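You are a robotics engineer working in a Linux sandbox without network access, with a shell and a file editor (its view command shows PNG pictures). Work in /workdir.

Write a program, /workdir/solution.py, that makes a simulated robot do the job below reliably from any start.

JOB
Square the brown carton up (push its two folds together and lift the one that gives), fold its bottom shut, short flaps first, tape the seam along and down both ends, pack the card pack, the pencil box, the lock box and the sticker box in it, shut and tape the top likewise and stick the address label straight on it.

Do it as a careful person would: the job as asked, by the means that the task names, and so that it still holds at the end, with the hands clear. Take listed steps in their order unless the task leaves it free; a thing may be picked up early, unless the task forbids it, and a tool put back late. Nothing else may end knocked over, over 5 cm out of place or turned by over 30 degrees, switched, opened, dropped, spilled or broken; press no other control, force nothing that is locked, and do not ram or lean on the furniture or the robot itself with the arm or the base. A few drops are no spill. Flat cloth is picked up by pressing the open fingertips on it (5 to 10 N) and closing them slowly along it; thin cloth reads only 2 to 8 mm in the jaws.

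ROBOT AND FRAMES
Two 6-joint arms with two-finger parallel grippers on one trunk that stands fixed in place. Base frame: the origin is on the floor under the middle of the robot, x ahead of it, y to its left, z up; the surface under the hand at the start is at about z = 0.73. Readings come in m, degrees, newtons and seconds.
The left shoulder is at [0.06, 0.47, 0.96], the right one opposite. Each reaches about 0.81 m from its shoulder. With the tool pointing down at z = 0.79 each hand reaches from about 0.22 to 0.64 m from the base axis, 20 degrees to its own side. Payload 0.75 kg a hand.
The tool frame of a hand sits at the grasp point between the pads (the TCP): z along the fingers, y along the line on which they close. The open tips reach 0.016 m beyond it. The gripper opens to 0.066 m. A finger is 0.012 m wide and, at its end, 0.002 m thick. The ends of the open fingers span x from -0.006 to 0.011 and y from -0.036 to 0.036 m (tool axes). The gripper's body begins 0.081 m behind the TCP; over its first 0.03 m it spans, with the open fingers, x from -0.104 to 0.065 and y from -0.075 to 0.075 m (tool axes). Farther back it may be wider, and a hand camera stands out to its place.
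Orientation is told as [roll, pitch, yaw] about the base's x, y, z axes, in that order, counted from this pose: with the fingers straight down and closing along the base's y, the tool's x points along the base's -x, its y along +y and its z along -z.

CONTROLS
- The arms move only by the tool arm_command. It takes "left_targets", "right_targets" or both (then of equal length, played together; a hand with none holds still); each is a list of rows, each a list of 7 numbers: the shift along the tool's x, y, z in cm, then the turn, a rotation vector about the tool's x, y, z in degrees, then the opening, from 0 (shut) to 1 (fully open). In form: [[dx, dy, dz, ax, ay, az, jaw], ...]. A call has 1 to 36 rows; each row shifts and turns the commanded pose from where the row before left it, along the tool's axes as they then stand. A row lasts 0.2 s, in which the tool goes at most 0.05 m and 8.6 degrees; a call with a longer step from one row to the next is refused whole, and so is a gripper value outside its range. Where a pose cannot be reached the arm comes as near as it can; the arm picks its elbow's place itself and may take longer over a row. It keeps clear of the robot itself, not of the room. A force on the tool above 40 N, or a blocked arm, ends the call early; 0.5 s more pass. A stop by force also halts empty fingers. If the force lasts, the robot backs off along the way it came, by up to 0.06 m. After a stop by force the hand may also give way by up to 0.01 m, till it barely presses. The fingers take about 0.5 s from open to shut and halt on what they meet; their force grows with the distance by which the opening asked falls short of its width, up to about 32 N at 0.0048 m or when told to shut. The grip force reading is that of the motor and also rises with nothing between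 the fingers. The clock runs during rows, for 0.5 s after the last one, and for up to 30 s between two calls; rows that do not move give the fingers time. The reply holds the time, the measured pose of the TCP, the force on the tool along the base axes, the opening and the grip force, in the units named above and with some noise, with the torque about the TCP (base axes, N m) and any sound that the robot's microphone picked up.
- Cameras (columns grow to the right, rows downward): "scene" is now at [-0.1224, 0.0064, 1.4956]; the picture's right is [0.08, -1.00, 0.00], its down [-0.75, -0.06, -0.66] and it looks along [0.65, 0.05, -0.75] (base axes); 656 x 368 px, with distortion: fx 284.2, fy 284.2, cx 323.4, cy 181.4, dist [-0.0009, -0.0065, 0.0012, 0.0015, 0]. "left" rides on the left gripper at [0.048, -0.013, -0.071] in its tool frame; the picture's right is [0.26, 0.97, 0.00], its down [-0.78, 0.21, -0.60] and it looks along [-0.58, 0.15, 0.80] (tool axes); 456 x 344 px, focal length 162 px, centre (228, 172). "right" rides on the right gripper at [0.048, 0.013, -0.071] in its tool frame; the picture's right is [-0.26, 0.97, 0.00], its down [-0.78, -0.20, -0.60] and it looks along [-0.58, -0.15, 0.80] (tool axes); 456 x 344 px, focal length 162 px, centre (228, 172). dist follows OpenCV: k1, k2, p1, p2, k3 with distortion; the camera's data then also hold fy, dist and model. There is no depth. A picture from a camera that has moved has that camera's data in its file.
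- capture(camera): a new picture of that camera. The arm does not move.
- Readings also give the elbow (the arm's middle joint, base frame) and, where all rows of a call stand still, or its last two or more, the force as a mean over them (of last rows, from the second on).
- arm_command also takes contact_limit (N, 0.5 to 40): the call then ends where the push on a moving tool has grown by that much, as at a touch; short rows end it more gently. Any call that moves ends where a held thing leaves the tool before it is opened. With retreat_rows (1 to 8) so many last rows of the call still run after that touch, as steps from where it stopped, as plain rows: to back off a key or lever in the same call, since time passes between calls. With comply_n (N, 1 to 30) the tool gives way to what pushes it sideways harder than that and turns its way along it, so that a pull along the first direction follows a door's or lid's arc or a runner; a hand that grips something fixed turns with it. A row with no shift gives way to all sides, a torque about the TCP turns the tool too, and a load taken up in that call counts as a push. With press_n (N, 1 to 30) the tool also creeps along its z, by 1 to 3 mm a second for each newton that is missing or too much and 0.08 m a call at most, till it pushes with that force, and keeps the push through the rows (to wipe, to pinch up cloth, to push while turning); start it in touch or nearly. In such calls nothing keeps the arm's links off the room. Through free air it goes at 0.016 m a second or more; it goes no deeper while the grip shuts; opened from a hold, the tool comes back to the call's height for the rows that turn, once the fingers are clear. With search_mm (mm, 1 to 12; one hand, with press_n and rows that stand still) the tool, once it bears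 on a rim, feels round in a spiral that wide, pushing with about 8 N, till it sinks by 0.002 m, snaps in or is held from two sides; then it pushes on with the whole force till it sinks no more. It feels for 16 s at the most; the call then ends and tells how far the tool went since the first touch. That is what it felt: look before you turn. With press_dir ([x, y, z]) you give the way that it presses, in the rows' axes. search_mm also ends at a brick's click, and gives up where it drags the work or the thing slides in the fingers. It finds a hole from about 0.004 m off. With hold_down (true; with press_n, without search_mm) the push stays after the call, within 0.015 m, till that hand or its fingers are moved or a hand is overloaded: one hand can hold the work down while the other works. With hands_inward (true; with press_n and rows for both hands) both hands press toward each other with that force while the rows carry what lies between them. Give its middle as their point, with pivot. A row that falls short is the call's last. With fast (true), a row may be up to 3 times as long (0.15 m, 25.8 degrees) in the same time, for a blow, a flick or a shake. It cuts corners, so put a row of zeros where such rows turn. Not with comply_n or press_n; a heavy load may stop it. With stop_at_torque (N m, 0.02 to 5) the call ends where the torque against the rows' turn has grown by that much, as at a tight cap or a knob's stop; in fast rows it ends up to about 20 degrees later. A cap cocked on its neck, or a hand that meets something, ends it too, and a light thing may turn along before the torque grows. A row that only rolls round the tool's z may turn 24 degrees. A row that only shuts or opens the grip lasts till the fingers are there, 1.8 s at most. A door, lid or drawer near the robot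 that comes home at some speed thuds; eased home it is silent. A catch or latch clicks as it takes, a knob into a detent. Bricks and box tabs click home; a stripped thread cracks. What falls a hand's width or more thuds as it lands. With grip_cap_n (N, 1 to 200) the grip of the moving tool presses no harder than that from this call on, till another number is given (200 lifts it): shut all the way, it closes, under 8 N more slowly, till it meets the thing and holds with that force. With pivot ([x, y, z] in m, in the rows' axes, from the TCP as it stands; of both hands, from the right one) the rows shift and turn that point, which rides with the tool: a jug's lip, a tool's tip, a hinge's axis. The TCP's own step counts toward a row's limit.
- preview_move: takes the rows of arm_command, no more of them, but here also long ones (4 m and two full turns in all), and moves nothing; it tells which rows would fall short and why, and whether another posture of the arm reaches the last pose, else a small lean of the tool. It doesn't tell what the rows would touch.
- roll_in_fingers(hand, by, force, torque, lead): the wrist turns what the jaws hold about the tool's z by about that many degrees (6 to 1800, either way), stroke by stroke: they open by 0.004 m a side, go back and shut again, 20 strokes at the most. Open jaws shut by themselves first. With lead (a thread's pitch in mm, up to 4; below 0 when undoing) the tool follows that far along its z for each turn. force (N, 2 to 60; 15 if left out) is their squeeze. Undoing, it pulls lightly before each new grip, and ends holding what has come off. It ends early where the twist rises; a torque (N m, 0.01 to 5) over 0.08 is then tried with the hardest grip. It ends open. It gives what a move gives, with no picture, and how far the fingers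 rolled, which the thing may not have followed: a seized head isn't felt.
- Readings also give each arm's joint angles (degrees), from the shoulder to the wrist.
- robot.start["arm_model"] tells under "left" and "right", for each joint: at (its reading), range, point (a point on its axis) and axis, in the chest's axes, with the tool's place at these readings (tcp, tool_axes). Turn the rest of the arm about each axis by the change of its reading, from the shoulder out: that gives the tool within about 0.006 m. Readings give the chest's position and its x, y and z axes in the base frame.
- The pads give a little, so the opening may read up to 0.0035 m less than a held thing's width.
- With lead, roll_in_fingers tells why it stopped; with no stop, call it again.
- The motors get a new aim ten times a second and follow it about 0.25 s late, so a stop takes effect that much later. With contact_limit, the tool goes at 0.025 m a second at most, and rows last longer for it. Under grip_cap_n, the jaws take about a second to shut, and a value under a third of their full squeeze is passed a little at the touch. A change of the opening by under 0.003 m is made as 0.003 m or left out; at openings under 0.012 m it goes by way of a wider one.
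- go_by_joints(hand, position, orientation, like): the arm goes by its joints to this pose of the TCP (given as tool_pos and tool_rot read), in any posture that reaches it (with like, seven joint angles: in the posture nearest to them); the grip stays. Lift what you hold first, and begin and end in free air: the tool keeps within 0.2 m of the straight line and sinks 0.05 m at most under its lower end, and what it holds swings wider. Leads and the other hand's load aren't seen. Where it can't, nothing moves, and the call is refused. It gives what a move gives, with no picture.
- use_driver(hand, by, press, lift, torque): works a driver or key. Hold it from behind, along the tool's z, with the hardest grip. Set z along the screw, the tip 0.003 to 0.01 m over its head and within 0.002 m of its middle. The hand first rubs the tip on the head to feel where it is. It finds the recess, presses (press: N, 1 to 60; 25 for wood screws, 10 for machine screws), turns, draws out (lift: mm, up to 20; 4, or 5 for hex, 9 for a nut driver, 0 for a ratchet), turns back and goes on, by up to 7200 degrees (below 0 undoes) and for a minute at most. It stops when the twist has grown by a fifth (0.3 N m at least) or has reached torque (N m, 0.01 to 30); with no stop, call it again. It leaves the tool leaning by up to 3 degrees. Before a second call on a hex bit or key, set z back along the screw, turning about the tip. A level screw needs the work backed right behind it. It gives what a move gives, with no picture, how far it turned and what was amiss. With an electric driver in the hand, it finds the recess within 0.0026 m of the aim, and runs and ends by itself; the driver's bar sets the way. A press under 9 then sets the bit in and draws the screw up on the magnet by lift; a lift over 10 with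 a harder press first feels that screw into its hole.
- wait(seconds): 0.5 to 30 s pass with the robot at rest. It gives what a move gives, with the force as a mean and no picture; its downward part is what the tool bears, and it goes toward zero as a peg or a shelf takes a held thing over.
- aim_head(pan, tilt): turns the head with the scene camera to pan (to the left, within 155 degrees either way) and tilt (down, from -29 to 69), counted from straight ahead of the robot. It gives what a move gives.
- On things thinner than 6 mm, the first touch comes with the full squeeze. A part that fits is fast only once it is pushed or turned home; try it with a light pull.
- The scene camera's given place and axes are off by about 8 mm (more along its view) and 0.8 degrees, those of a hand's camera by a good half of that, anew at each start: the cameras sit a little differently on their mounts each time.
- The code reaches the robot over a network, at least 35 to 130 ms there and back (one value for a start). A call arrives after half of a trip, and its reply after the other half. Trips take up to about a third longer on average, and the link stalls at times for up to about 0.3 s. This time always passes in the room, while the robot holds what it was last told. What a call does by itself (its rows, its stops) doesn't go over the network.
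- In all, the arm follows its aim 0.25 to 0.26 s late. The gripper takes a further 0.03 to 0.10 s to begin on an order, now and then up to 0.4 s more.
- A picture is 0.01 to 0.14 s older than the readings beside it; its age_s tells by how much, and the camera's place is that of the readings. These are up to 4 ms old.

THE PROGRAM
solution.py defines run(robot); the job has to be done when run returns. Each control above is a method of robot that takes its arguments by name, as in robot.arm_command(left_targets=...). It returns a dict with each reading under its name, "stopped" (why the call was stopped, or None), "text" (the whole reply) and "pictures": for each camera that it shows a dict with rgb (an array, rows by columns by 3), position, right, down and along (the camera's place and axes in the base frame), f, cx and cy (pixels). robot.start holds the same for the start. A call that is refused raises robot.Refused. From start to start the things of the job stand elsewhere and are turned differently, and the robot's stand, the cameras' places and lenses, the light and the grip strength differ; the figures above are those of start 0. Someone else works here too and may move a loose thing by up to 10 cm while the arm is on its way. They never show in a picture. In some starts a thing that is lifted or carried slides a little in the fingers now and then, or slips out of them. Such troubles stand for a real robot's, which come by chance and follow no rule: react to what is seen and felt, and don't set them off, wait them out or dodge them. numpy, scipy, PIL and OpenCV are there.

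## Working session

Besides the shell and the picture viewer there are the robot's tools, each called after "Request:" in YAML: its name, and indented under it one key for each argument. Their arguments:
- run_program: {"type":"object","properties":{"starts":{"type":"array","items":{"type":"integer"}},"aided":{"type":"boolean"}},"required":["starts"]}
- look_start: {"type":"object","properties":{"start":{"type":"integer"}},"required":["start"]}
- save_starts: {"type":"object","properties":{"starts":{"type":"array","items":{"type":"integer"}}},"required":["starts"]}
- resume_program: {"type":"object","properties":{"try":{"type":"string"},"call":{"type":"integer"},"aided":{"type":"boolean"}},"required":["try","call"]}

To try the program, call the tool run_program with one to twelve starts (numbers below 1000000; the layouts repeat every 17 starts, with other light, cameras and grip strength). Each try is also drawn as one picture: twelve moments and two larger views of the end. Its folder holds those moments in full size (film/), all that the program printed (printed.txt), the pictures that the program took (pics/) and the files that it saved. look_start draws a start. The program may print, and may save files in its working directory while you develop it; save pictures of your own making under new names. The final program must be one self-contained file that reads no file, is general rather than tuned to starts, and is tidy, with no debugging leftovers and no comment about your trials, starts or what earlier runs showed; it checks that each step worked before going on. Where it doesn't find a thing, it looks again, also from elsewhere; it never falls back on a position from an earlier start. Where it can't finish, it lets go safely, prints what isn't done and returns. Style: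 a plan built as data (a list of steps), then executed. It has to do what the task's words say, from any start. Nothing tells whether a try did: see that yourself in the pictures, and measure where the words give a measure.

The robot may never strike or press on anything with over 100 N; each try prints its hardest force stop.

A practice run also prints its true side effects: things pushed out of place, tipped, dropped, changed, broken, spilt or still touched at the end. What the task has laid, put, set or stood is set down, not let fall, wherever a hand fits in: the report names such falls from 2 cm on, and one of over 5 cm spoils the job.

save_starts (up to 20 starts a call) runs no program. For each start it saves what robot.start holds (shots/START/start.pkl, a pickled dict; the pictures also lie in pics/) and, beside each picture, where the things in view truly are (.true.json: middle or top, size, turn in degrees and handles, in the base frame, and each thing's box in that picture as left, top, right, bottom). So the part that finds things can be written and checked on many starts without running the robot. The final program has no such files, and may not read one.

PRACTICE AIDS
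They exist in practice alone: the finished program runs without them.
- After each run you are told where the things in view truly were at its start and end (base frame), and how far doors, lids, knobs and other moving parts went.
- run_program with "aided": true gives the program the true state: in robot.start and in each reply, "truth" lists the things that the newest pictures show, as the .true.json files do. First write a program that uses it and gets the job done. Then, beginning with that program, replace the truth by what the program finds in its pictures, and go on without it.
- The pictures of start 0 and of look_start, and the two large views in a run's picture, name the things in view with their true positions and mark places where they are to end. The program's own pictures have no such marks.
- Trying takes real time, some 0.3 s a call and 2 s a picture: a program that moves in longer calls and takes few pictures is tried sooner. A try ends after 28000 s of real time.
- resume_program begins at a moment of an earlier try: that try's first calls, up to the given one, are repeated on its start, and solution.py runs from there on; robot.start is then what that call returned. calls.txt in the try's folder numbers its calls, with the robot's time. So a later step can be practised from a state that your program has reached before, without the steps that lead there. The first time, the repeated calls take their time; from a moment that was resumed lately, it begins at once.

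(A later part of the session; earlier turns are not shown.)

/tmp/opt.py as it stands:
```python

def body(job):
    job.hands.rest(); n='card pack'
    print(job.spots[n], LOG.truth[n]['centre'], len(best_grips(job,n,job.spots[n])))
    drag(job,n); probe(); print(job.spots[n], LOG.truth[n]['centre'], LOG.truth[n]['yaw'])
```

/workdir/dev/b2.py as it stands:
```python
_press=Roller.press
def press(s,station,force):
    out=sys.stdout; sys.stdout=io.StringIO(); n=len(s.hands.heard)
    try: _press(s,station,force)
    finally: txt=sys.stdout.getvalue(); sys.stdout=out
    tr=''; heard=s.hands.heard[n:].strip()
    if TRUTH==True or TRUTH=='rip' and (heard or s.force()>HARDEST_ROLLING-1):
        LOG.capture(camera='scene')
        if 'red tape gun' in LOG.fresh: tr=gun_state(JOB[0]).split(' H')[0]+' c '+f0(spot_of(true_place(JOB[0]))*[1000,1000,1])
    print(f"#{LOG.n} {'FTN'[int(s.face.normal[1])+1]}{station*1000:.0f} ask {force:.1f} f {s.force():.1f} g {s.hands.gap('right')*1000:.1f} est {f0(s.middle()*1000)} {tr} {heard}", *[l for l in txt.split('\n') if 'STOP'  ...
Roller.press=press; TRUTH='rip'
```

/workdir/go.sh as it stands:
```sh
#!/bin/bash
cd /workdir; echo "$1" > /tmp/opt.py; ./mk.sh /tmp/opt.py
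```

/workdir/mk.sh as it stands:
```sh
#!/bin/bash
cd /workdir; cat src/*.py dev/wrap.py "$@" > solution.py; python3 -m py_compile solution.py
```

Request:
resume_program:
  try: "121_start54"
  call: 25
  aided: true

```text
start 54: the program ran to its end; ended at 52 s after 3 calls; force stops 0; side effects: none; picture: runs/127_start54/film.png
truly, at the start (base frame, m): brown carton middle [0.359, -0.141, 0.732], turned -107.0 degrees; card pack middle [0.226, 0.067, 0.742], turned 90.0 degrees; brown carton inside top [0.321, -0.129, 0.808], turned -107.0 degrees; pencil box middle [0.23, 0.187, 0.739], turned -130.0 degrees; lock box middle [0.367, 0.175, 0.746], turned -114.0 degrees; sticker box middle [0.324, 0.07, 0.744], turned -90.0 degrees; address label middle [0.509, 0.091, 0.806], turned -72.0 degrees; brown carton back wall middle [0.314, -0.284, 0.741], turned to 178.0 degrees (shut 90.0, open 0.0); brown carton left bottom flap middle [0.292, -0.088, 0.738], turned to 0.0 degrees (shut 90.0, open 0.0); brown carton left wall middle [0.368, -0.112, 0.738], turned to 2.0 degrees (shut 90.0, open 0.0); brown carton back top flap middle [0.394, -0.309, 0.741], turned to 0.0 degrees (shut 90.0, open 0.0); label feeder middle [0.56, 0.107, 0.767], turned -72.0 degrees; brown carton front top flap middle [0.439, -0.166, 0.732], turned to 0.0 degrees (shut 90.0, open 0.0); brown carton left top flap middle [0.445, -0.136, 0.738], turned to 0.0 degrees (shut 90.0, open 0.0); brown carton back bottom flap middle [0.234, -0.259, 0.741], turned to 0.0 degrees (shut 90.0, open 0.0); brown carton front bottom flap middle [0.279, -0.116, 0.732], turned to 0.0 degrees (shut 90.0, open 0.0)
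truly, at the end (base frame, m): brown carton middle [0.359, -0.141, 0.732], turned -107.0 degrees; card pack middle [0.226, 0.067, 0.742], turned 90.0 degrees; brown carton inside top [0.321, -0.129, 0.808], turned -107.0 degrees; pencil box middle [0.23, 0.187, 0.739], turned -130.0 degrees; lock box middle [0.367, 0.175, 0.746], turned -114.0 degrees; sticker box middle [0.324, 0.07, 0.744], turned -90.0 degrees; address label middle [0.509, 0.091, 0.806], turned -72.0 degrees; brown carton back top flap middle [0.394, -0.309, 0.741], turned to 0.0 degrees (shut 90.0, open 0.0); brown carton back wall middle [0.314, -0.284, 0.741], turned to 178.0 degrees (shut 90.0, open 0.0); brown carton back bottom flap middle [0.234, -0.259, 0.741], turned to 0.0 degrees (shut 90.0, open 0.0); brown carton front top flap middle [0.439, -0.166, 0.732], turned to 0.0 degrees (shut 90.0, open 0.0); brown carton left top flap middle [0.445, -0.136, 0.738], turned to 0.0 degrees (shut 90.0, open 0.0); brown carton left wall middle [0.368, -0.112, 0.738], turned to 2.0 degrees (shut 90.0, open 0.0); red tape gun middle [0.448, -0.599, 0.759], turned -7.0 degrees; brown carton front bottom flap middle [0.279, -0.116, 0.732], turned to 0.0 degrees (shut 90.0, open 0.0); brown carton left bottom flap middle [0.292, -0.088, 0.738], turned to 0.0 degrees (shut 90.0, open 0.0)
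truly, parts that move: brown carton back wall turns from 90 (shut) to 0 (open) degrees: 178 at the start, 178 to 178 on the way, 178 at the end; brown carton left bottom flap turns from 90 (shut) to 0 (open) degrees: 0 at the start, 0 to 0 on the way, 0 at the end; brown carton left wall turns from 90 (shut) to 0 (open) degrees: 2 at the start, 2 to 2 on the way, 2 at the end; brown carton back top flap turns from 90 (shut) to 0 (open) degrees: 0 at the start, 0 to 0 on the way, 0 at the end; brown carton front top flap turns from 90 (shut) to 0 (open) degrees: 0 at the start, 0 to 0 on the way, 0 at the end; brown carton left top flap turns from 90 (shut) to 0 (open) degrees: 0 at the start, 0 to 0 on the way, 0 at the end; brown carton back bottom flap turns from 90 (shut) to 0 (open) degrees: 0 at the start, 0 to 0 on the way, 0 at the end; brown carton front bottom flap turns from 90 (shut) to 0 (open) degrees: 0 at the start, 0 to 0 on the way, 0 at the end
```

```bash
cd /workdir && cut -c1-150 runs/127_*/log.txt; (python3 dev/t12.py 1 0 1 2 3 4 5 6 7 8 > /tmp/a.txt & python3 dev/t12.py 1 10 9 11 12 13 14 15 16 > /tmp/b.txt; wait); cat /tmp/a.txt /tmp/b.txt
```

```text
#26 51s body:travel l 346,360,993 e -0,-0,-0 F 1,-2,3 g 66.0 | r 347,-360,995 e 0,0,1 F 5,1,2 g 66.0 | 
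[ 0.23   0.068 90.224] [0.226, 0.067, 0.742] 0
Traceback (most recent call last):
  File "solution.py", line 2609, in run
    try: (resumed if INIT else _run)(LOG)
         ~~~~~~~~~~~~~~~~~~~~~~~~~~~^^^^^
  File "solution.py", line 2604, in resumed
    if 'body' in globals(): body(job)
                            ~~~~^^^^^
  File "solution.py", line 2631, in body
    drag(job,n); probe(); print(job.spots[n], LOG.truth[n]['centre'], LOG.truth[n]['yaw'])
    ~~~~^^^^^^^
  File "solution.py", line 1655, in drag
    hand, pose, by = dragging_plan(job, name)
                     ~~~~~~~~~~~~~^^^^^^^^^^^
  File "solution.py", line 1649, in dragging_plan
    raise Trouble(f"there is no grip for the {name} and no room to draw it")
<run_path>.Trouble: there is no grip for the card pack and no room to draw it
real 5
0 [  0.35  -0.04 -31.  ] ['sticl'] LEFT [] 8
1 [  0.37  -0.02 -31.  ] ['lockl', 'cardl', 'sticl'] LEFT [] 9
2 [  0.37  -0.03 -31.  ] ['sticl', 'pencl'] LEFT [] 9
3 [  0.35  -0.03 -31.  ] ['lockl', 'sticl', 'pencl', 'DRAGcardl[0.04 0.   0.  ]', 'cardl'] LEFT [] 12
4 [  0.36  -0.03 -31.  ] ['pencl'] LEFT [] 7
5 [  0.36  -0.03 -31.  ] ['cardl', 'pencl', 'lockl'] LEFT [] 9
6 [  0.37  -0.03 -31.  ] ['pencr', 'sticl'] LEFT [] 9
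7 [  0.34  -0.04 -31.  ] ['lockl', 'cardl', 'pencr'] LEFT [] 9
8 [  0.39  -0.01 -31.  ] ['lockl', 'pencl'] LEFT [] 8
10 [  0.36  -0.03 -31.  ] ['cardl', 'sticr'] LEFT [] 11
9 [  0.34  -0.04 -31.  ] ['pencl', 'cardl'] LEFT [] 9
11 [  0.34  -0.04 -31.  ] ['sticl'] LEFT [] 8
12 [  0.4   0.  -31. ] ['cardl', 'sticl'] LEFT [] 9
13 [  0.35  -0.04 -31.  ] ['pencl', 'cardl'] LEFT [] 8
14 [  0.42   0.   -24.  ] ['cardl', 'pencl'] LEFT [] 8
15 [  0.36  -0.03 -31.  ] ['pencl', 'lockr', 'lockl', 'cardl'] LEFT [] 12
16 [  0.34  -0.04 -31.  ] ['lockl', 'cardl'] LEFT [] 9
```

```bash
cd /workdir && grep -l ' drag:' runs/*/log.txt; grep -A12 -m1 ' drag:' runs/121_start54/log.txt | cut -c1-130; ./go.sh "$(cat dev/b2.py)
TRUTH=False"; python3 dev/t28.py | tail -1
```

```text
runs/115_start54/log.txt
runs/121_start54/log.txt
#46 96s drag:travel l 232,68,798 e -2,-0,-1 F -3,6,1 g 25.9 | 
#47 99s drag:move l 268,62,772 e -11,-14,11 F -7,3,15 g 25.4 | 
#48 101s drag:move l 269,64,808 e 0,2,-4 F 0,1,-3 g 25.9 | 
#49 106s drag:travel l 348,362,994 e 1,1,0 F 4,-2,2 g 25.9 | 
#54 113s take:travel l 268,63,815 e 3,-1,-1 F -3,6,1 g 66.0 | 
#56 114s take:travel l 270,60,794 e 4,-3,2 F -0,-0,2 g 66.0 | 
#57 115s take:settle l 265,64,789 e 0,1,-3 F 3,-3,0 g 66.0 | 
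#58 116s take:settle l 264,65,787 e -1,2,-5 F 3,-6,-2 g 66.0 | 
#59 117s take:move l 263,65,749 e -3,2,-3 F 1,0,2 g 66.0 | 
#60 118s take:settle l 262,64,749 e -3,1,-3 F -3,5,2 g 66.0 | 
#61 119s take:settle l 264,64,750 e -1,1,-2 F -0,-1,-4 g 66.0 | 
#62 122s take:grip l 265,63,751 e -0,0,-1 F 0,-1,-1 g 55.7 | 
#63 123s take:move l 265,66,795 e -1,3,-3 F 0,-0,-5 g 55.7 | 
-80
```

Request:
run_program:
  starts: [55,61,64,66,67,68,69,70,71,73,74,75]
  aided: true

```text
start 55: the program ran to its end; ended at 450 s after 210 calls; force stops 0; side effects: parcel left top is still touched; parcel back top is still touched; picture: runs/128_start55/film.png
truly, at the start (base frame, m): brown carton middle [0.387, -0.125, 0.732], turned -90.0 degrees; card pack middle [0.268, 0.144, 0.742], turned -98.0 degrees; brown carton inside top [0.347, -0.125, 0.808], turned -90.0 degrees; pencil box middle [0.395, 0.068, 0.739], turned -7.0 degrees; lock box middle [0.321, 0.248, 0.746], turned 62.0 degrees; sticker box middle [0.466, 0.265, 0.744], turned -93.0 degrees; address label middle [0.53, 0.11, 0.806], turned -90.0 degrees; brown carton left bottom flap middle [0.307, -0.095, 0.738], turned to 0.0 degrees (shut 90.0, open 0.0); brown carton front bottom flap middle [0.303, -0.125, 0.732], turned to 0.0 degrees (shut 90.0, open 0.0); brown carton left wall middle [0.387, -0.095, 0.738], turned to 2.0 degrees (shut 90.0, open 0.0); brown carton back bottom flap middle [0.303, -0.275, 0.741], turned to 0.0 degrees (shut 90.0, open 0.0); brown carton back wall middle [0.387, -0.275, 0.741], turned to 178.0 degrees (shut 90.0, open 0.0); brown carton left top flap middle [0.467, -0.095, 0.738], turned to 0.0 degrees (shut 90.0, open 0.0); brown carton front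 top flap middle [0.471, -0.125, 0.732], turned to 0.0 degrees (shut 90.0, open 0.0); brown carton back top flap middle [0.471, -0.275, 0.741], turned to 0.0 degrees (shut 90.0, open 0.0); label feeder middle [0.583, 0.11, 0.767], turned -90.0 degrees
truly, at the end (base frame, m): card pack middle [0.411, 0.189, 0.742], turned -180.0 degrees; pencil box middle [0.576, 0.277, 0.739], turned -180.0 degrees; lock box middle [0.321, 0.248, 0.746], turned 62.0 degrees; sticker box middle [0.466, 0.265, 0.744], turned -93.0 degrees; address label middle [0.53, 0.11, 0.806], turned -90.0 degrees; red tape gun middle [0.406, -0.526, 0.759], turned 10.0 degrees; label feeder middle [0.583, 0.11, 0.767], turned -90.0 degrees
truly, parts that move: brown carton left bottom flap turns from 90 (shut) to 0 (open) degrees: 0 at the start, 0 to 0 on the way, 0 at the end; brown carton front bottom flap turns from 90 (shut) to 0 (open) degrees: 0 at the start, 0 to 0 on the way, 0 at the end; brown carton left wall turns from 90 (shut) to 0 (open) degrees: 2 at the start, 2 to 2 on the way, 2 at the end; brown carton back bottom flap turns from 90 (shut) to 0 (open) degrees: 0 at the start, 0 to 0 on the way, 0 at the end; brown carton back wall turns from 90 (shut) to 0 (open) degrees: 178 at the start, 178 to 178 on the way, 178 at the end; brown carton left top flap turns from 90 (shut) to 0 (open) degrees: 0 at the start, 0 to 0 on the way, 0 at the end; brown carton front top flap turns from 90 (shut) to 0 (open) degrees: 0 at the start, 0 to 0 on the way, 0 at the end; brown carton back top flap turns from 90 (shut) to 0 (open) degrees: 0 at the start, 0 to 0.5 on the way, 0.5 at the end

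start 61: the program ran to its end; ended at 970 s after 570 calls; force stops 1, the hardest at 40 N; side effects: none; picture: runs/128_start61/film.png
truly, at the start (base frame, m): card pack middle [0.396, 0.122, 0.742], turned 142.0 degrees; brown carton inside top [0.278, -0.132, 0.808], turned -70.0 degrees; pencil box middle [0.384, 0.336, 0.739], turned -3.0 degrees; lock box middle [0.345, 0.268, 0.746], turned 172.0 degrees; sticker box middle [0.587, 0.023, 0.744], turned 108.0 degrees; address label middle [0.533, 0.146, 0.806], turned -81.0 degrees; brown carton left wall middle [0.304, -0.09, 0.738], turned to 2.0 degrees (shut 90.0, open 0.0); brown carton left top flap middle [0.379, -0.062, 0.738], turned to 0.0 degrees (shut 90.0, open 0.0); brown carton left bottom flap middle [0.229, -0.118, 0.738], turned to 0.0 degrees (shut 90.0, open 0.0); brown carton front top flap middle [0.394, -0.089, 0.732], turned to 0.0 degrees (shut 90.0, open 0.0); brown carton front bottom flap middle [0.236, -0.147, 0.732], turned to 0.0 degrees (shut 90.0, open 0.0); brown carton back wall middle [0.367, -0.259, 0.741], turned to 178.0 degrees (shut 90.0, open 0.0); brown carton back top flap middle [0.445, -0.23, 0.741], turned to 0.0 degrees (shut 90.0, open 0.0); brown carton back bottom flap middle [0.288, -0.288, 0.741], turned to 0.0 degrees (shut 90.0, open 0.0); label feeder middle [0.585, 0.154, 0.767], turned -81.0 degrees
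truly, at the end (base frame, m): brown carton middle [0.406, -0.035, 0.777], turned -40.0 degrees; address label middle [0.381, -0.066, 0.825], turned -129.0 degrees; brown carton right top flap middle [0.411, -0.141, 0.819], turned to 90.0 degrees (shut 90.0, open 0.0); brown carton back top flap middle [0.337, -0.127, 0.823], turned to 90.2 degrees (shut 90.0, open 0.0); brown carton back wall middle [0.312, -0.156, 0.777], turned to 92.6 degrees (shut 90.0, open 0.0); red tape gun middle [0.423, -0.514, 0.759], turned 2.0 degrees; brown carton right wall middle [0.441, -0.165, 0.777], turned to 87.4 degrees (shut 90.0, open 0.0); brown carton front top flap middle [0.382, -0.064, 0.823], turned to 90.3 degrees (shut 90.0, open 0.0); brown carton left top flap middle [0.308, -0.05, 0.819], turned to 90.0 degrees (shut 90.0, open 0.0); label feeder middle [0.585, 0.154, 0.767], turned -81.0 degrees; brown carton left wall middle [0.278, -0.027, 0.777], turned to 87.4 degrees (shut 90.0, open 0.0); carton leaflet middle [0.748, -0.261, 0.863], turned -95.0 degrees
truly, parts that move: brown carton left wall turns from 90 (shut) to 0 (open) degrees: 2 at the start, 2 to 135 on the way, 87.4 at the end; brown carton left top flap turns from 90 (shut) to 0 (open) degrees: 0 at the start, -2 to 108.4 on the way, 90 at the end; brown carton left bottom flap turns from 90 (shut) to 0 (open) degrees: 0 at the start, -3 to 106.8 on the way, 89.7 at the end; brown carton front top flap turns from 90 (shut) to 0 (open) degrees: 0 at the start, -58.2 to 90.3 on the way, 90.3 at the end; brown carton front bottom flap turns from 90 (shut) to 0 (open) degrees: 0 at the start, -13.1 to 90.3 on the way, 90 at the end; brown carton back wall turns from 90 (shut) to 0 (open) degrees: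 178 at the start, 45 to 178 on the way, 92.6 at the end; brown carton back top flap turns from 90 (shut) to 0 (open) degrees: 0 at the start, -56.2 to 90.2 on the way, 90.2 at the end; brown carton back bottom flap turns from 90 (shut) to 0 (open) degrees: 0 at the start, -12.2 to 90.3 on the way, 90 at the end

start 64: the program ran to its end; ended at 932 s after 525 calls; force stops 0; side effects: none; picture: runs/128_start64/film.png
truly, at the start (base frame, m): brown carton middle [0.345, -0.176, 0.732], turned -77.0 degrees; card pack middle [0.321, 0.011, 0.742], turned -82.0 degrees; brown carton inside top [0.306, -0.185, 0.808], turned -77.0 degrees; pencil box middle [0.429, 0.049, 0.739], turned 82.0 degrees; lock box middle [0.369, 0.176, 0.746], turned -16.0 degrees; sticker box middle [0.507, 0.195, 0.744], turned -141.0 degrees; address label middle [0.527, 0.012, 0.806], turned -66.0 degrees; brown carton left wall middle [0.338, -0.147, 0.738], turned to 2.0 degrees (shut 90.0, open 0.0); brown carton left top flap middle [0.416, -0.129, 0.738], turned to 0.0 degrees (shut 90.0, open 0.0); brown carton front top flap middle [0.426, -0.157, 0.732], turned to 0.0 degrees (shut 90.0, open 0.0); brown carton back wall middle [0.378, -0.322, 0.741], turned to 178.0 degrees (shut 90.0, open 0.0); brown carton left bottom flap middle [0.26, -0.164, 0.738], turned to 0.0 degrees (shut 90.0, open 0.0); brown carton front bottom flap middle [0.263, -0.195, 0.732], turned to 0.0 degrees (shut 90.0, open 0.0); brown carton back top flap middle [0.46, -0.303, 0.741], turned to 0.0 degrees (shut 90.0, open 0.0); brown carton back bottom flap middle [0.296, -0.341, 0.741], turned to 0.0 degrees (shut 90.0, open 0.0); label feeder middle [0.576, 0.034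, 0.767], turned -66.0 degrees
truly, at the end (base frame, m): brown carton middle [0.422, -0.013, 0.777], turned -39.0 degrees; address label middle [0.402, -0.047, 0.825], turned -129.0 degrees; brown carton back top flap middle [0.355, -0.107, 0.823], turned to 90.2 degrees (shut 90.0, open 0.0); brown carton right top flap middle [0.43, -0.119, 0.819], turned to 90.0 degrees (shut 90.0, open 0.0); brown carton back wall middle [0.332, -0.137, 0.777], turned to 92.6 degrees (shut 90.0, open 0.0); brown carton right wall middle [0.46, -0.142, 0.777], turned to 87.4 degrees (shut 90.0, open 0.0); red tape gun middle [0.475, -0.563, 0.759], turned 26.0 degrees; brown carton front top flap middle [0.399, -0.043, 0.823], turned to 90.3 degrees (shut 90.0, open 0.0); brown carton left top flap middle [0.324, -0.031, 0.819], turned to 90.0 degrees (shut 90.0, open 0.0); brown carton left wall middle [0.293, -0.008, 0.777], turned to 87.4 degrees (shut 90.0, open 0.0)
truly, parts that move: brown carton left wall turns from 90 (shut) to 0 (open) degrees: 2 at the start, 2 to 135 on the way, 87.4 at the end; brown carton left top flap turns from 90 (shut) to 0 (open) degrees: 0 at the start, -2.3 to 110 on the way, 90 at the end; brown carton front top flap turns from 90 (shut) to 0 (open) degrees: 0 at the start, -60.1 to 90.3 on the way, 90.3 at the end; brown carton back wall turns from 90 (shut) to 0 (open) degrees: 178 at the start, 45 to 178 on the way, 92.6 at the end; brown carton left bottom flap turns from 90 (shut) to 0 (open) degrees: 0 at the start, -2.8 to 108.3 on the way, 89.7 at the end; brown carton front bottom flap turns from 90 (shut) to 0 (open) degrees: 0 at the start, -12.5 to 90.3 on the way, 90 at the end; brown carton back top flap turns from 90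 (shut) to 0 (open) degrees: 0 at the start, -55.7 to 90.3 on the way, 90.2 at the end; brown carton back bottom flap turns from 90 (shut) to 0 (open) degrees: 0 at the start, -10.8 to 90.3 on the way, 90 at the end

start 66: the program ran to its end; ended at 924 s after 559 calls; force stops 0; side effects: none; picture: runs/128_start66/film.png
truly, at the start (base frame, m): card pack middle [0.281, -0.081, 0.742], turned -132.0 degrees; brown carton inside top [0.404, -0.254, 0.808], turned -99.0 degrees; pencil box middle [0.401, 0.05, 0.739], turned -128.0 degrees; lock box middle [0.466, -0.069, 0.746], turned -179.0 degrees; sticker box middle [0.407, 0.171, 0.744], turned 117.0 degrees; address label middle [0.53, 0.01, 0.806], turned -90.0 degrees; brown carton back bottom flap middle [0.336, -0.395, 0.741], turned to 0.0 degrees (shut 90.0, open 0.0); brown carton back wall middle [0.419, -0.408, 0.741], turned to 178.0 degrees (shut 90.0, open 0.0); brown carton front bottom flap middle [0.36, -0.247, 0.732], turned to 0.0 degrees (shut 90.0, open 0.0); brown carton left bottom flap middle [0.369, -0.218, 0.738], turned to 0.0 degrees (shut 90.0, open 0.0); brown carton back top flap middle [0.501, -0.421, 0.741], turned to 0.0 degrees (shut 90.0, open 0.0); brown carton left wall middle [0.448, -0.23, 0.738], turned to 2.0 degrees (shut 90.0, open 0.0); brown carton front top flap middle [0.525, -0.273, 0.732], turned to 0.0 degrees (shut 90.0, open 0.0); brown carton left top flap middle [0.526, -0.243, 0.738], turned to 0.0 degrees (shut 90.0, open 0.0); red tape gun middle [0.406, -0.626, 0.759], turned 10.0 degrees; label feeder middle [0.583, 0.01, 0.767], turned -90.0 degrees
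truly, at the end (base frame, m): brown carton middle [0.406, -0.04, 0.777], turned -34.0 degrees; address label middle [0.382, -0.076, 0.825], turned -124.0 degrees; brown carton back top flap middle [0.346, -0.139, 0.823], turned to 90.3 degrees (shut 90.0, open 0.0); brown carton right top flap middle [0.421, -0.145, 0.819], turned to 90.0 degrees (shut 90.0, open 0.0); brown carton back wall middle [0.325, -0.171, 0.777], turned to 92.6 degrees (shut 90.0, open 0.0); brown carton right wall middle [0.453, -0.166, 0.777], turned to 87.4 degrees (shut 90.0, open 0.0); brown carton front top flap middle [0.384, -0.072, 0.823], turned to 90.3 degrees (shut 90.0, open 0.0); brown carton left top flap middle [0.309, -0.065, 0.819], turned to 90.0 degrees (shut 90.0, open 0.0); red tape gun middle [0.406, -0.622, 0.759], turned 11.0 degrees; brown carton left wall middle [0.277, -0.045, 0.777], turned to 87.4 degrees (shut 90.0, open 0.0); carton leaflet middle [0.756, -0.34, 0.863], turned -90.0 degrees
truly, parts that move: brown carton back bottom flap turns from 90 (shut) to 0 (open) degrees: 0 at the start, -13.5 to 90.3 on the way, 90 at the end; brown carton back wall turns from 90 (shut) to 0 (open) degrees: 178 at the start, 45 to 178 on the way, 92.6 at the end; brown carton front bottom flap turns from 90 (shut) to 0 (open) degrees: 0 at the start, -13.1 to 90.3 on the way, 90 at the end; brown carton left bottom flap turns from 90 (shut) to 0 (open) degrees: 0 at the start, -3.4 to 109.5 on the way, 89.7 at the end; brown carton back top flap turns from 90 (shut) to 0 (open) degrees: 0 at the start, -56.2 to 90.3 on the way, 90.3 at the end; brown carton left wall turns from 90 (shut) to 0 (open) degrees: 2 at the start, 2 to 135 on the way, 87.4 at the end;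 brown carton front top flap turns from 90 (shut) to 0 (open) degrees: 0 at the start, -59.5 to 90.3 on the way, 90.3 at the end; brown carton left top flap turns from 90 (shut) to 0 (open) degrees: 0 at the start, -2.4 to 109.6 on the way, 90 at the end

start 67: the program ran to its end; ended at 842 s after 494 calls; force stops 0; side effects: none; picture: runs/128_start67/film.png
truly, at the start (base frame, m): brown carton middle [0.415, -0.104, 0.732], turned -102.0 degrees; card pack middle [0.267, 0.075, 0.742], turned -86.0 degrees; brown carton inside top [0.376, -0.096, 0.808], turned -102.0 degrees; pencil box middle [0.305, 0.257, 0.739], turned 88.0 degrees; lock box middle [0.425, 0.158, 0.746], turned 114.0 degrees; sticker box middle [0.503, 0.262, 0.744], turned -9.0 degrees; address label middle [0.546, 0.105, 0.806], turned -104.0 degrees; brown carton front bottom flap middle [0.333, -0.087, 0.732], turned to 0.0 degrees (shut 90.0, open 0.0); brown carton left bottom flap middle [0.342, -0.059, 0.738], turned to 0.0 degrees (shut 90.0, open 0.0); brown carton back bottom flap middle [0.303, -0.234, 0.741], turned to 0.0 degrees (shut 90.0, open 0.0); brown carton left wall middle [0.421, -0.075, 0.738], turned to 2.0 degrees (shut 90.0, open 0.0); brown carton back wall middle [0.385, -0.251, 0.741], turned to 178.0 degrees (shut 90.0, open 0.0); label feeder middle [0.598, 0.093, 0.767], turned -104.0 degrees; brown carton left top flap middle [0.499, -0.091, 0.738], turned to 0.0 degrees (shut 90.0, open 0.0); brown carton front top flap middle [0.497, -0.121, 0.732], turned to 0.0 degrees (shut 90.0, open 0.0); brown carton back top flap middle [0.467, -0.268, 0.741], turned to 0.0 degrees (shut 90.0, open 0.0)
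truly, at the end (base frame, m): brown carton middle [0.405, -0.053, 0.777], turned -45.0 degrees; address label middle [0.378, -0.083, 0.825], turned -135.0 degrees; brown carton right top flap middle [0.4, -0.159, 0.819], turned to 90.0 degrees (shut 90.0, open 0.0); brown carton back top flap middle [0.328, -0.139, 0.823], turned to 90.3 degrees (shut 90.0, open 0.0); brown carton right wall middle [0.428, -0.185, 0.777], turned to 87.4 degrees (shut 90.0, open 0.0); brown carton back wall middle [0.301, -0.166, 0.777], turned to 92.6 degrees (shut 90.0, open 0.0); red tape gun middle [0.463, -0.531, 0.759], turned -12.0 degrees; brown carton front top flap middle [0.378, -0.08, 0.823], turned to 90.3 degrees (shut 90.0, open 0.0); brown carton left top flap middle [0.305, -0.06, 0.819], turned to 90.0 degrees (shut 90.0, open 0.0); brown carton left wall middle [0.277, -0.034, 0.777], turned to 87.4 degrees (shut 90.0, open 0.0); label feeder middle [0.598, 0.093, 0.767], turned -104.0 degrees
truly, parts that move: brown carton front bottom flap turns from 90 (shut) to 0 (open) degrees: 0 at the start, -12.5 to 90.3 on the way, 90 at the end; brown carton left bottom flap turns from 90 (shut) to 0 (open) degrees: 0 at the start, -2.3 to 109.1 on the way, 89.7 at the end; brown carton back bottom flap turns from 90 (shut) to 0 (open) degrees: 0 at the start, -10.9 to 90.3 on the way, 90 at the end; brown carton left wall turns from 90 (shut) to 0 (open) degrees: 2 at the start, 2 to 135 on the way, 87.4 at the end; brown carton back wall turns from 90 (shut) to 0 (open) degrees: 178 at the start, 45 to 178 on the way, 92.6 at the end; brown carton left top flap turns from 90 (shut) to 0 (open) degrees: 0 at the start, -4.2 to 108.9 on the way, 90 at the end; brown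 carton front top flap turns from 90 (shut) to 0 (open) degrees: 0 at the start, -57.5 to 90.3 on the way, 90.3 at the end; brown carton back top flap turns from 90 (shut) to 0 (open) degrees: 0 at the start, -59 to 90.3 on the way, 90.3 at the end

start 68: the program ran to its end; ended at 881 s after 484 calls; force stops 0; side effects: none; picture: runs/128_start68/film.png
truly, at the start (base frame, m): brown carton middle [0.436, -0.027, 0.732], turned -134.0 degrees; card pack middle [0.397, 0.423, 0.742], turned -14.0 degrees; brown carton inside top [0.407, 0.0, 0.808], turned -134.0 degrees; pencil box middle [0.278, 0.277, 0.739], turned 106.0 degrees; lock box middle [0.389, 0.323, 0.746], turned -43.0 degrees; sticker box middle [0.323, 0.151, 0.744], turned -155.0 degrees; address label middle [0.429, 0.184, 0.806], turned -79.0 degrees; brown carton back wall middle [0.333, -0.136, 0.741], turned to 178.0 degrees (shut 90.0, open 0.0); label feeder middle [0.481, 0.194, 0.767], turned -79.0 degrees; brown carton back bottom flap middle [0.272, -0.078, 0.741], turned to 0.0 degrees (shut 90.0, open 0.0); brown carton front bottom flap middle [0.375, 0.031, 0.732], turned to 0.0 degrees (shut 90.0, open 0.0); brown carton left wall middle [0.457, -0.005, 0.738], turned to 2.0 degrees (shut 90.0, open 0.0); brown carton left bottom flap middle [0.399, 0.05, 0.738], turned to 0.0 degrees (shut 90.0, open 0.0); brown carton back top flap middle [0.393, -0.193, 0.741], turned to 0.0 degrees (shut 90.0, open 0.0); brown carton front top flap middle [0.497, -0.085, 0.732], turned to 0.0 degrees (shut 90.0, open 0.0); brown carton left top flap middle [0.515, -0.06, 0.738], turned to 0.0 degrees (shut 90.0, open 0.0)
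truly, at the end (base frame, m): brown carton middle [0.406, -0.012, 0.777], turned -34.0 degrees; address label middle [0.383, -0.049, 0.825], turned -122.0 degrees; red tape gun middle [0.429, -0.465, 0.759], turned 6.0 degrees; brown carton back top flap middle [0.348, -0.112, 0.823], turned to 90.3 degrees (shut 90.0, open 0.0); brown carton back wall middle [0.327, -0.143, 0.777], turned to 92.6 degrees (shut 90.0, open 0.0); brown carton right top flap middle [0.423, -0.117, 0.819], turned to 90.0 degrees (shut 90.0, open 0.0); label feeder middle [0.481, 0.194, 0.767], turned -79.0 degrees; brown carton right wall middle [0.455, -0.137, 0.777], turned to 87.4 degrees (shut 90.0, open 0.0); brown carton front top flap middle [0.385, -0.044, 0.823], turned to 90.3 degrees (shut 90.0, open 0.0); brown carton left top flap middle [0.31, -0.038, 0.819], turned to 90.0 degrees (shut 90.0, open 0.0); brown carton left wall middle [0.277, -0.019, 0.777], turned to 87.4 degrees (shut 90.0, open 0.0)
truly, parts that move: brown carton back wall turns from 90 (shut) to 0 (open) degrees: 178 at the start, 45 to 178 on the way, 92.6 at the end; brown carton back bottom flap turns from 90 (shut) to 0 (open) degrees: 0 at the start, -12.2 to 90.3 on the way, 90 at the end; brown carton front bottom flap turns from 90 (shut) to 0 (open) degrees: 0 at the start, -12.5 to 90.3 on the way, 90 at the end; brown carton left wall turns from 90 (shut) to 0 (open) degrees: 2 at the start, 2 to 135 on the way, 87.4 at the end; brown carton left bottom flap turns from 90 (shut) to 0 (open) degrees: 0 at the start, -2.5 to 110.1 on the way, 89.7 at the end; brown carton back top flap turns from 90 (shut) to 0 (open) degrees: 0 at the start, -57.5 to 90.3 on the way, 90.3 at the end; brown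 carton front top flap turns from 90 (shut) to 0 (open) degrees: 0 at the start, -63.7 to 90.3 on the way, 90.3 at the end; brown carton left top flap turns from 90 (shut) to 0 (open) degrees: 0 at the start, -1.6 to 109.5 on the way, 90 at the end

start 69: the program ran to its end; ended at 773 s after 454 calls; force stops 1, the hardest at 40 N; side effects: none; picture: runs/128_start69/film.png
truly, at the start (base frame, m): brown carton middle [0.489, -0.182, 0.732], turned -76.0 degrees; card pack middle [0.416, 0.091, 0.742], turned 20.0 degrees; brown carton inside top [0.45, -0.191, 0.808], turned -76.0 degrees; pencil box middle [0.361, 0.19, 0.739], turned -179.0 degrees; lock box middle [0.307, 0.102, 0.746], turned -22.0 degrees; sticker box middle [0.537, 0.092, 0.744], turned 92.0 degrees; address label middle [0.607, 0.06, 0.806], turned -75.0 degrees; label feeder middle [0.658, 0.073, 0.767], turned -75.0 degrees; brown carton left bottom flap middle [0.404, -0.172, 0.738], turned to 0.0 degrees (shut 90.0, open 0.0); brown carton front bottom flap middle [0.407, -0.202, 0.732], turned to 0.0 degrees (shut 90.0, open 0.0); brown carton left wall middle [0.482, -0.153, 0.738], turned to 2.0 degrees (shut 90.0, open 0.0); brown carton back bottom flap middle [0.442, -0.348, 0.741], turned to 0.0 degrees (shut 90.0, open 0.0); brown carton left top flap middle [0.559, -0.134, 0.738], turned to 0.0 degrees (shut 90.0, open 0.0); brown carton back wall middle [0.524, -0.328, 0.741], turned to 178.0 degrees (shut 90.0, open 0.0); brown carton front top flap middle [0.57, -0.163, 0.732], turned to 0.0 degrees (shut 90.0, open 0.0); brown carton back top flap middle [0.605, -0.308, 0.741], turned to 0.0 degrees (shut 90.0, open 0.0)
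truly, at the end (base frame, m): brown carton middle [0.426, -0.039, 0.777], turned -30.0 degrees; card pack middle [0.338, -0.082, 0.749], turned 152.0 degrees; brown carton inside top [0.388, -0.105, 0.738], turned -30.0 degrees; pencil box middle [0.43, -0.133, 0.746], turned -28.0 degrees; lock box middle [0.421, -0.132, 0.771], turned -28.0 degrees; sticker box middle [0.354, -0.095, 0.775], turned 61.0 degrees; address label middle [0.609, 0.059, 0.806], turned -75.0 degrees; brown carton back top flap middle [0.37, -0.149, 0.847], turned to 51.8 degrees (shut 90.0, open 0.0); brown carton back wall middle [0.355, -0.175, 0.777], turned to 92.6 degrees (shut 90.0, open 0.0); brown carton right top flap middle [0.449, -0.142, 0.82], turned to 88.7 degrees (shut 90.0, open 0.0); brown carton right wall middle [0.483, -0.16, 0.777], turned to 87.4 degrees (shut 90.0, open 0.0); brown carton front top flap middle [0.411, -0.065, 0.846], turned to 53.0 degrees (shut 90.0, open 0.0); brown carton left top flap middle [0.332, -0.071, 0.82], turned to 88.8 degrees (shut 90.0, open 0.0); brown carton back bottom flap middle [0.374, -0.142, 0.732], turned to 90.0 degrees (shut 90.0, open 0.0); brown carton right bottom flap middle [0.449, -0.142, 0.735], turned to 89.7 degrees (shut 90.0, open 0.0); brown carton left wall middle [0.298, -0.054, 0.777], turned to 87.4 degrees (shut 90.0, open 0.0)
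truly, parts that move: brown carton left bottom flap turns from 90 (shut) to 0 (open) degrees: 0 at the start, -3.4 to 109.8 on the way, 89.7 at the end; brown carton front bottom flap turns from 90 (shut) to 0 (open) degrees: 0 at the start, -13.3 to 90.3 on the way, 90 at the end; brown carton left wall turns from 90 (shut) to 0 (open) degrees: 2 at the start, 2 to 135 on the way, 87.4 at the end; brown carton back bottom flap turns from 90 (shut) to 0 (open) degrees: 0 at the start, -10.2 to 90.3 on the way, 90 at the end; brown carton left top flap turns from 90 (shut) to 0 (open) degrees: 0 at the start, -2.1 to 109.3 on the way, 88.8 at the end; brown carton back wall turns from 90 (shut) to 0 (open) degrees: 178 at the start, 45 to 178 on the way, 92.6 at the end; brown carton front top flap turns from 90 (shut) to 0 (open) degrees: 0 at the start, -59.1 to 90.3 on the way, 53 at the end; brown carton back top flap turns from 90 (shut) to 0 (open) degrees: 0 at the start, -54.7 to 90.3 on the way, 51.8 at the end

start 70: the program ran to its end; ended at 899 s after 502 calls; force stops 0; side effects: none; picture: runs/128_start70/film.png
truly, at the start (base frame, m): brown carton middle [0.331, -0.217, 0.732], turned -84.0 degrees; card pack middle [0.332, 0.184, 0.742], turned 138.0 degrees; brown carton inside top [0.292, -0.221, 0.808], turned -84.0 degrees; pencil box middle [0.416, 0.005, 0.739], turned -109.0 degrees; lock box middle [0.464, 0.171, 0.746], turned -12.0 degrees; sticker box middle [0.318, 0.034, 0.744], turned 61.0 degrees; address label middle [0.545, 0.053, 0.806], turned -96.0 degrees; brown carton back top flap middle [0.43, -0.357, 0.741], turned to 0.0 degrees (shut 90.0, open 0.0); brown carton back wall middle [0.347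, -0.366, 0.741], turned to 178.0 degrees (shut 90.0, open 0.0); brown carton front top flap middle [0.414, -0.208, 0.732], turned to 0.0 degrees (shut 90.0, open 0.0); brown carton left top flap middle [0.407, -0.179, 0.738], turned to 0.0 degrees (shut 90.0, open 0.0); brown carton left wall middle [0.328, -0.187, 0.738], turned to 2.0 degrees (shut 90.0, open 0.0); brown carton back bottom flap middle [0.263, -0.375, 0.741], turned to 0.0 degrees (shut 90.0, open 0.0); red tape gun middle [0.409, -0.562, 0.759], turned 36.0 degrees; brown carton left bottom flap middle [0.248, -0.195, 0.738], turned to 0.0 degrees (shut 90.0, open 0.0); carton leaflet middle [0.73, -0.377, 0.863], turned -95.0 degrees
truly, at the end (base frame, m): brown carton middle [0.438, -0.038, 0.777], turned -37.0 degrees; address label middle [0.41, -0.075, 0.825], turned -130.0 degrees; brown carton back top flap middle [0.374, -0.134, 0.823], turned to 90.3 degrees (shut 90.0, open 0.0); brown carton back wall middle [0.351, -0.165, 0.777], turned to 92.6 degrees (shut 90.0, open 0.0); brown carton right top flap middle [0.448, -0.144, 0.819], turned to 90.0 degrees (shut 90.0, open 0.0); red tape gun middle [0.41, -0.556, 0.759], turned 36.0 degrees; brown carton right wall middle [0.48, -0.166, 0.777], turned to 87.4 degrees (shut 90.0, open 0.0); brown carton front top flap middle [0.415, -0.069, 0.823], turned to 90.3 degrees (shut 90.0, open 0.0); brown carton left top flap middle [0.34, -0.059, 0.819], turned to 90.0 degrees (shut 90.0, open 0.0); brown carton left wall middle [0.309, -0.037, 0.777], turned to 87.4 degrees (shut 90.0, open 0.0); carton leaflet middle [0.73, -0.377, 0.863], turned -95.0 degrees
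truly, parts that move: brown carton back top flap turns from 90 (shut) to 0 (open) degrees: 0 at the start, -55.8 to 90.3 on the way, 90.3 at the end; brown carton back wall turns from 90 (shut) to 0 (open) degrees: 178 at the start, 45 to 178 on the way, 92.6 at the end; brown carton front top flap turns from 90 (shut) to 0 (open) degrees: 0 at the start, -58 to 90.3 on the way, 90.3 at the end; brown carton left top flap turns from 90 (shut) to 0 (open) degrees: 0 at the start, -3.3 to 108.6 on the way, 90 at the end; brown carton left wall turns from 90 (shut) to 0 (open) degrees: 2 at the start, 2 to 135 on the way, 87.4 at the end; brown carton back bottom flap turns from 90 (shut) to 0 (open) degrees: 0 at the start, -10.6 to 90.3 on the way, 90 at the end; brown carton left bottom flap turns from 90 (shut) to 0 (open) degrees: 0 at the start, -0.8 to 110.5 on the way, 89.7 at the end; brown carton front bottom flap turns from 90 (shut) to 0 (open) degrees: 0 at the start, -12.8 to 90.3 on the way, 90 at the end

start 71: the program ran to its end; ended at 910 s after 511 calls; force stops 0; side effects: none; picture: runs/128_start71/film.png
truly, at the start (base frame, m): card pack middle [0.226, 0.067, 0.742], turned 90.0 degrees; brown carton inside top [0.321, -0.129, 0.808], turned -107.0 degrees; pencil box middle [0.23, 0.187, 0.739], turned -130.0 degrees; lock box middle [0.367, 0.175, 0.746], turned -114.0 degrees; sticker box middle [0.324, 0.07, 0.744], turned -90.0 degrees; address label middle [0.509, 0.091, 0.806], turned -72.0 degrees; brown carton back wall middle [0.314, -0.284, 0.741], turned to 178.0 degrees (shut 90.0, open 0.0); brown carton left wall middle [0.368, -0.112, 0.738], turned to 2.0 degrees (shut 90.0, open 0.0); brown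 carton back top flap middle [0.394, -0.309, 0.741], turned to 0.0 degrees (shut 90.0, open 0.0); brown carton front top flap middle [0.439, -0.166, 0.732], turned to 0.0 degrees (shut 90.0, open 0.0); brown carton left top flap middle [0.445, -0.136, 0.738], turned to 0.0 degrees (shut 90.0, open 0.0); brown carton back bottom flap middle [0.234, -0.259, 0.741], turned to 0.0 degrees (shut 90.0, open 0.0); brown carton left bottom flap middle [0.292, -0.088, 0.738], turned to 0.0 degrees (shut 90.0, open 0.0); brown carton front bottom flap middle [0.279, -0.116, 0.732], turned to 0.0 degrees (shut 90.0, open 0.0); label feeder middle [0.56, 0.107, 0.767], turned -72.0 degrees; carton leaflet middle [0.695, -0.272, 0.863], turned -94.0 degrees
truly, at the end (base frame, m): brown carton middle [0.409, -0.046, 0.777], turned -45.0 degrees; address label middle [0.379, -0.077, 0.825], turned -132.0 degrees; brown carton right top flap middle [0.404, -0.153, 0.819], turned to 90.0 degrees (shut 90.0, open 0.0); brown carton back top flap middle [0.332, -0.133, 0.823], turned to 90.3 degrees (shut 90.0, open 0.0); brown carton back wall middle [0.305, -0.16, 0.777], turned to 92.6 degrees (shut 90.0, open 0.0); brown carton right wall middle [0.432, -0.179, 0.777], turned to 87.4 degrees (shut 90.0, open 0.0); brown carton front top flap middle [0.382, -0.073, 0.823], turned to 90.3 degrees (shut 90.0, open 0.0); brown carton left top flap middle [0.309, -0.053, 0.819], turned to 90.0 degrees (shut 90.0, open 0.0); red tape gun middle [0.453, -0.593, 0.759], turned -5.0 degrees; brown carton left wall middle [0.281, -0.028, 0.777], turned to 87.4 degrees (shut 90.0, open 0.0); carton leaflet middle [0.695, -0.272, 0.863], turned -94.0 degrees; label feeder middle [0.56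, 0.107, 0.767], turned -72.0 degrees
truly, parts that move: brown carton back wall turns from 90 (shut) to 0 (open) degrees: 178 at the start, 45 to 178 on the way, 92.6 at the end; brown carton left wall turns from 90 (shut) to 0 (open) degrees: 2 at the start, 2 to 135 on the way, 87.4 at the end; brown carton back top flap turns from 90 (shut) to 0 (open) degrees: 0 at the start, -55.4 to 90.3 on the way, 90.3 at the end; brown carton front top flap turns from 90 (shut) to 0 (open) degrees: 0 at the start, -58.6 to 90.4 on the way, 90.3 at the end; brown carton left top flap turns from 90 (shut) to 0 (open) degrees: 0 at the start, -1.7 to 111.8 on the way, 90 at the end; brown carton back bottom flap turns from 90 (shut) to 0 (open) degrees: 0 at the start, -12.9 to 90.3 on the way, 90 at the end; brown carton left bottom flap turns from 90 (shut) to 0 (open) degrees: 0 at the start, -2.2 to 111.7 on the way, 89.7 at the end; brown carton front bottom flap turns from 90 (shut) to 0 (open) degrees: 0 at the start, -12.3 to 90.3 on the way, 90 at the end

start 73: the program ran to its end; ended at 910 s after 511 calls; force stops 0; side effects: none; picture: runs/128_start73/film.png
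truly, at the start (base frame, m): card pack middle [0.358, 0.052, 0.742], turned -109.0 degrees; brown carton inside top [0.397, -0.175, 0.808], turned -90.0 degrees; pencil box middle [0.478, 0.019, 0.739], turned 134.0 degrees; lock box middle [0.33, 0.179, 0.746], turned 126.0 degrees; sticker box middle [0.502, 0.18, 0.744], turned 69.0 degrees; address label middle [0.58, 0.06, 0.806], turned -90.0 degrees; brown carton left bottom flap middle [0.357, -0.145, 0.738], turned to 0.0 degrees (shut 90.0, open 0.0); brown carton front bottom flap middle [0.353, -0.175, 0.732], turned to 0.0 degrees (shut 90.0, open 0.0); brown carton left wall middle [0.437, -0.145, 0.738], turned to 2.0 degrees (shut 90.0, open 0.0); brown carton back bottom flap middle [0.353, -0.325, 0.741], turned to 0.0 degrees (shut 90.0, open 0.0); brown carton left top flap middle [0.517, -0.145, 0.738], turned to 0.0 degrees (shut 90.0, open 0.0); brown carton back wall middle [0.437, -0.325, 0.741], turned to 178.0 degrees (shut 90.0, open 0.0); brown carton front top flap middle [0.521, -0.175, 0.732], turned to 0.0 degrees (shut 90.0, open 0.0); brown carton back top flap middle [0.521, -0.325, 0.741], turned to 0.0 degrees (shut 90.0, open 0.0); label feeder middle [0.633, 0.06, 0.767], turned -90.0 degrees
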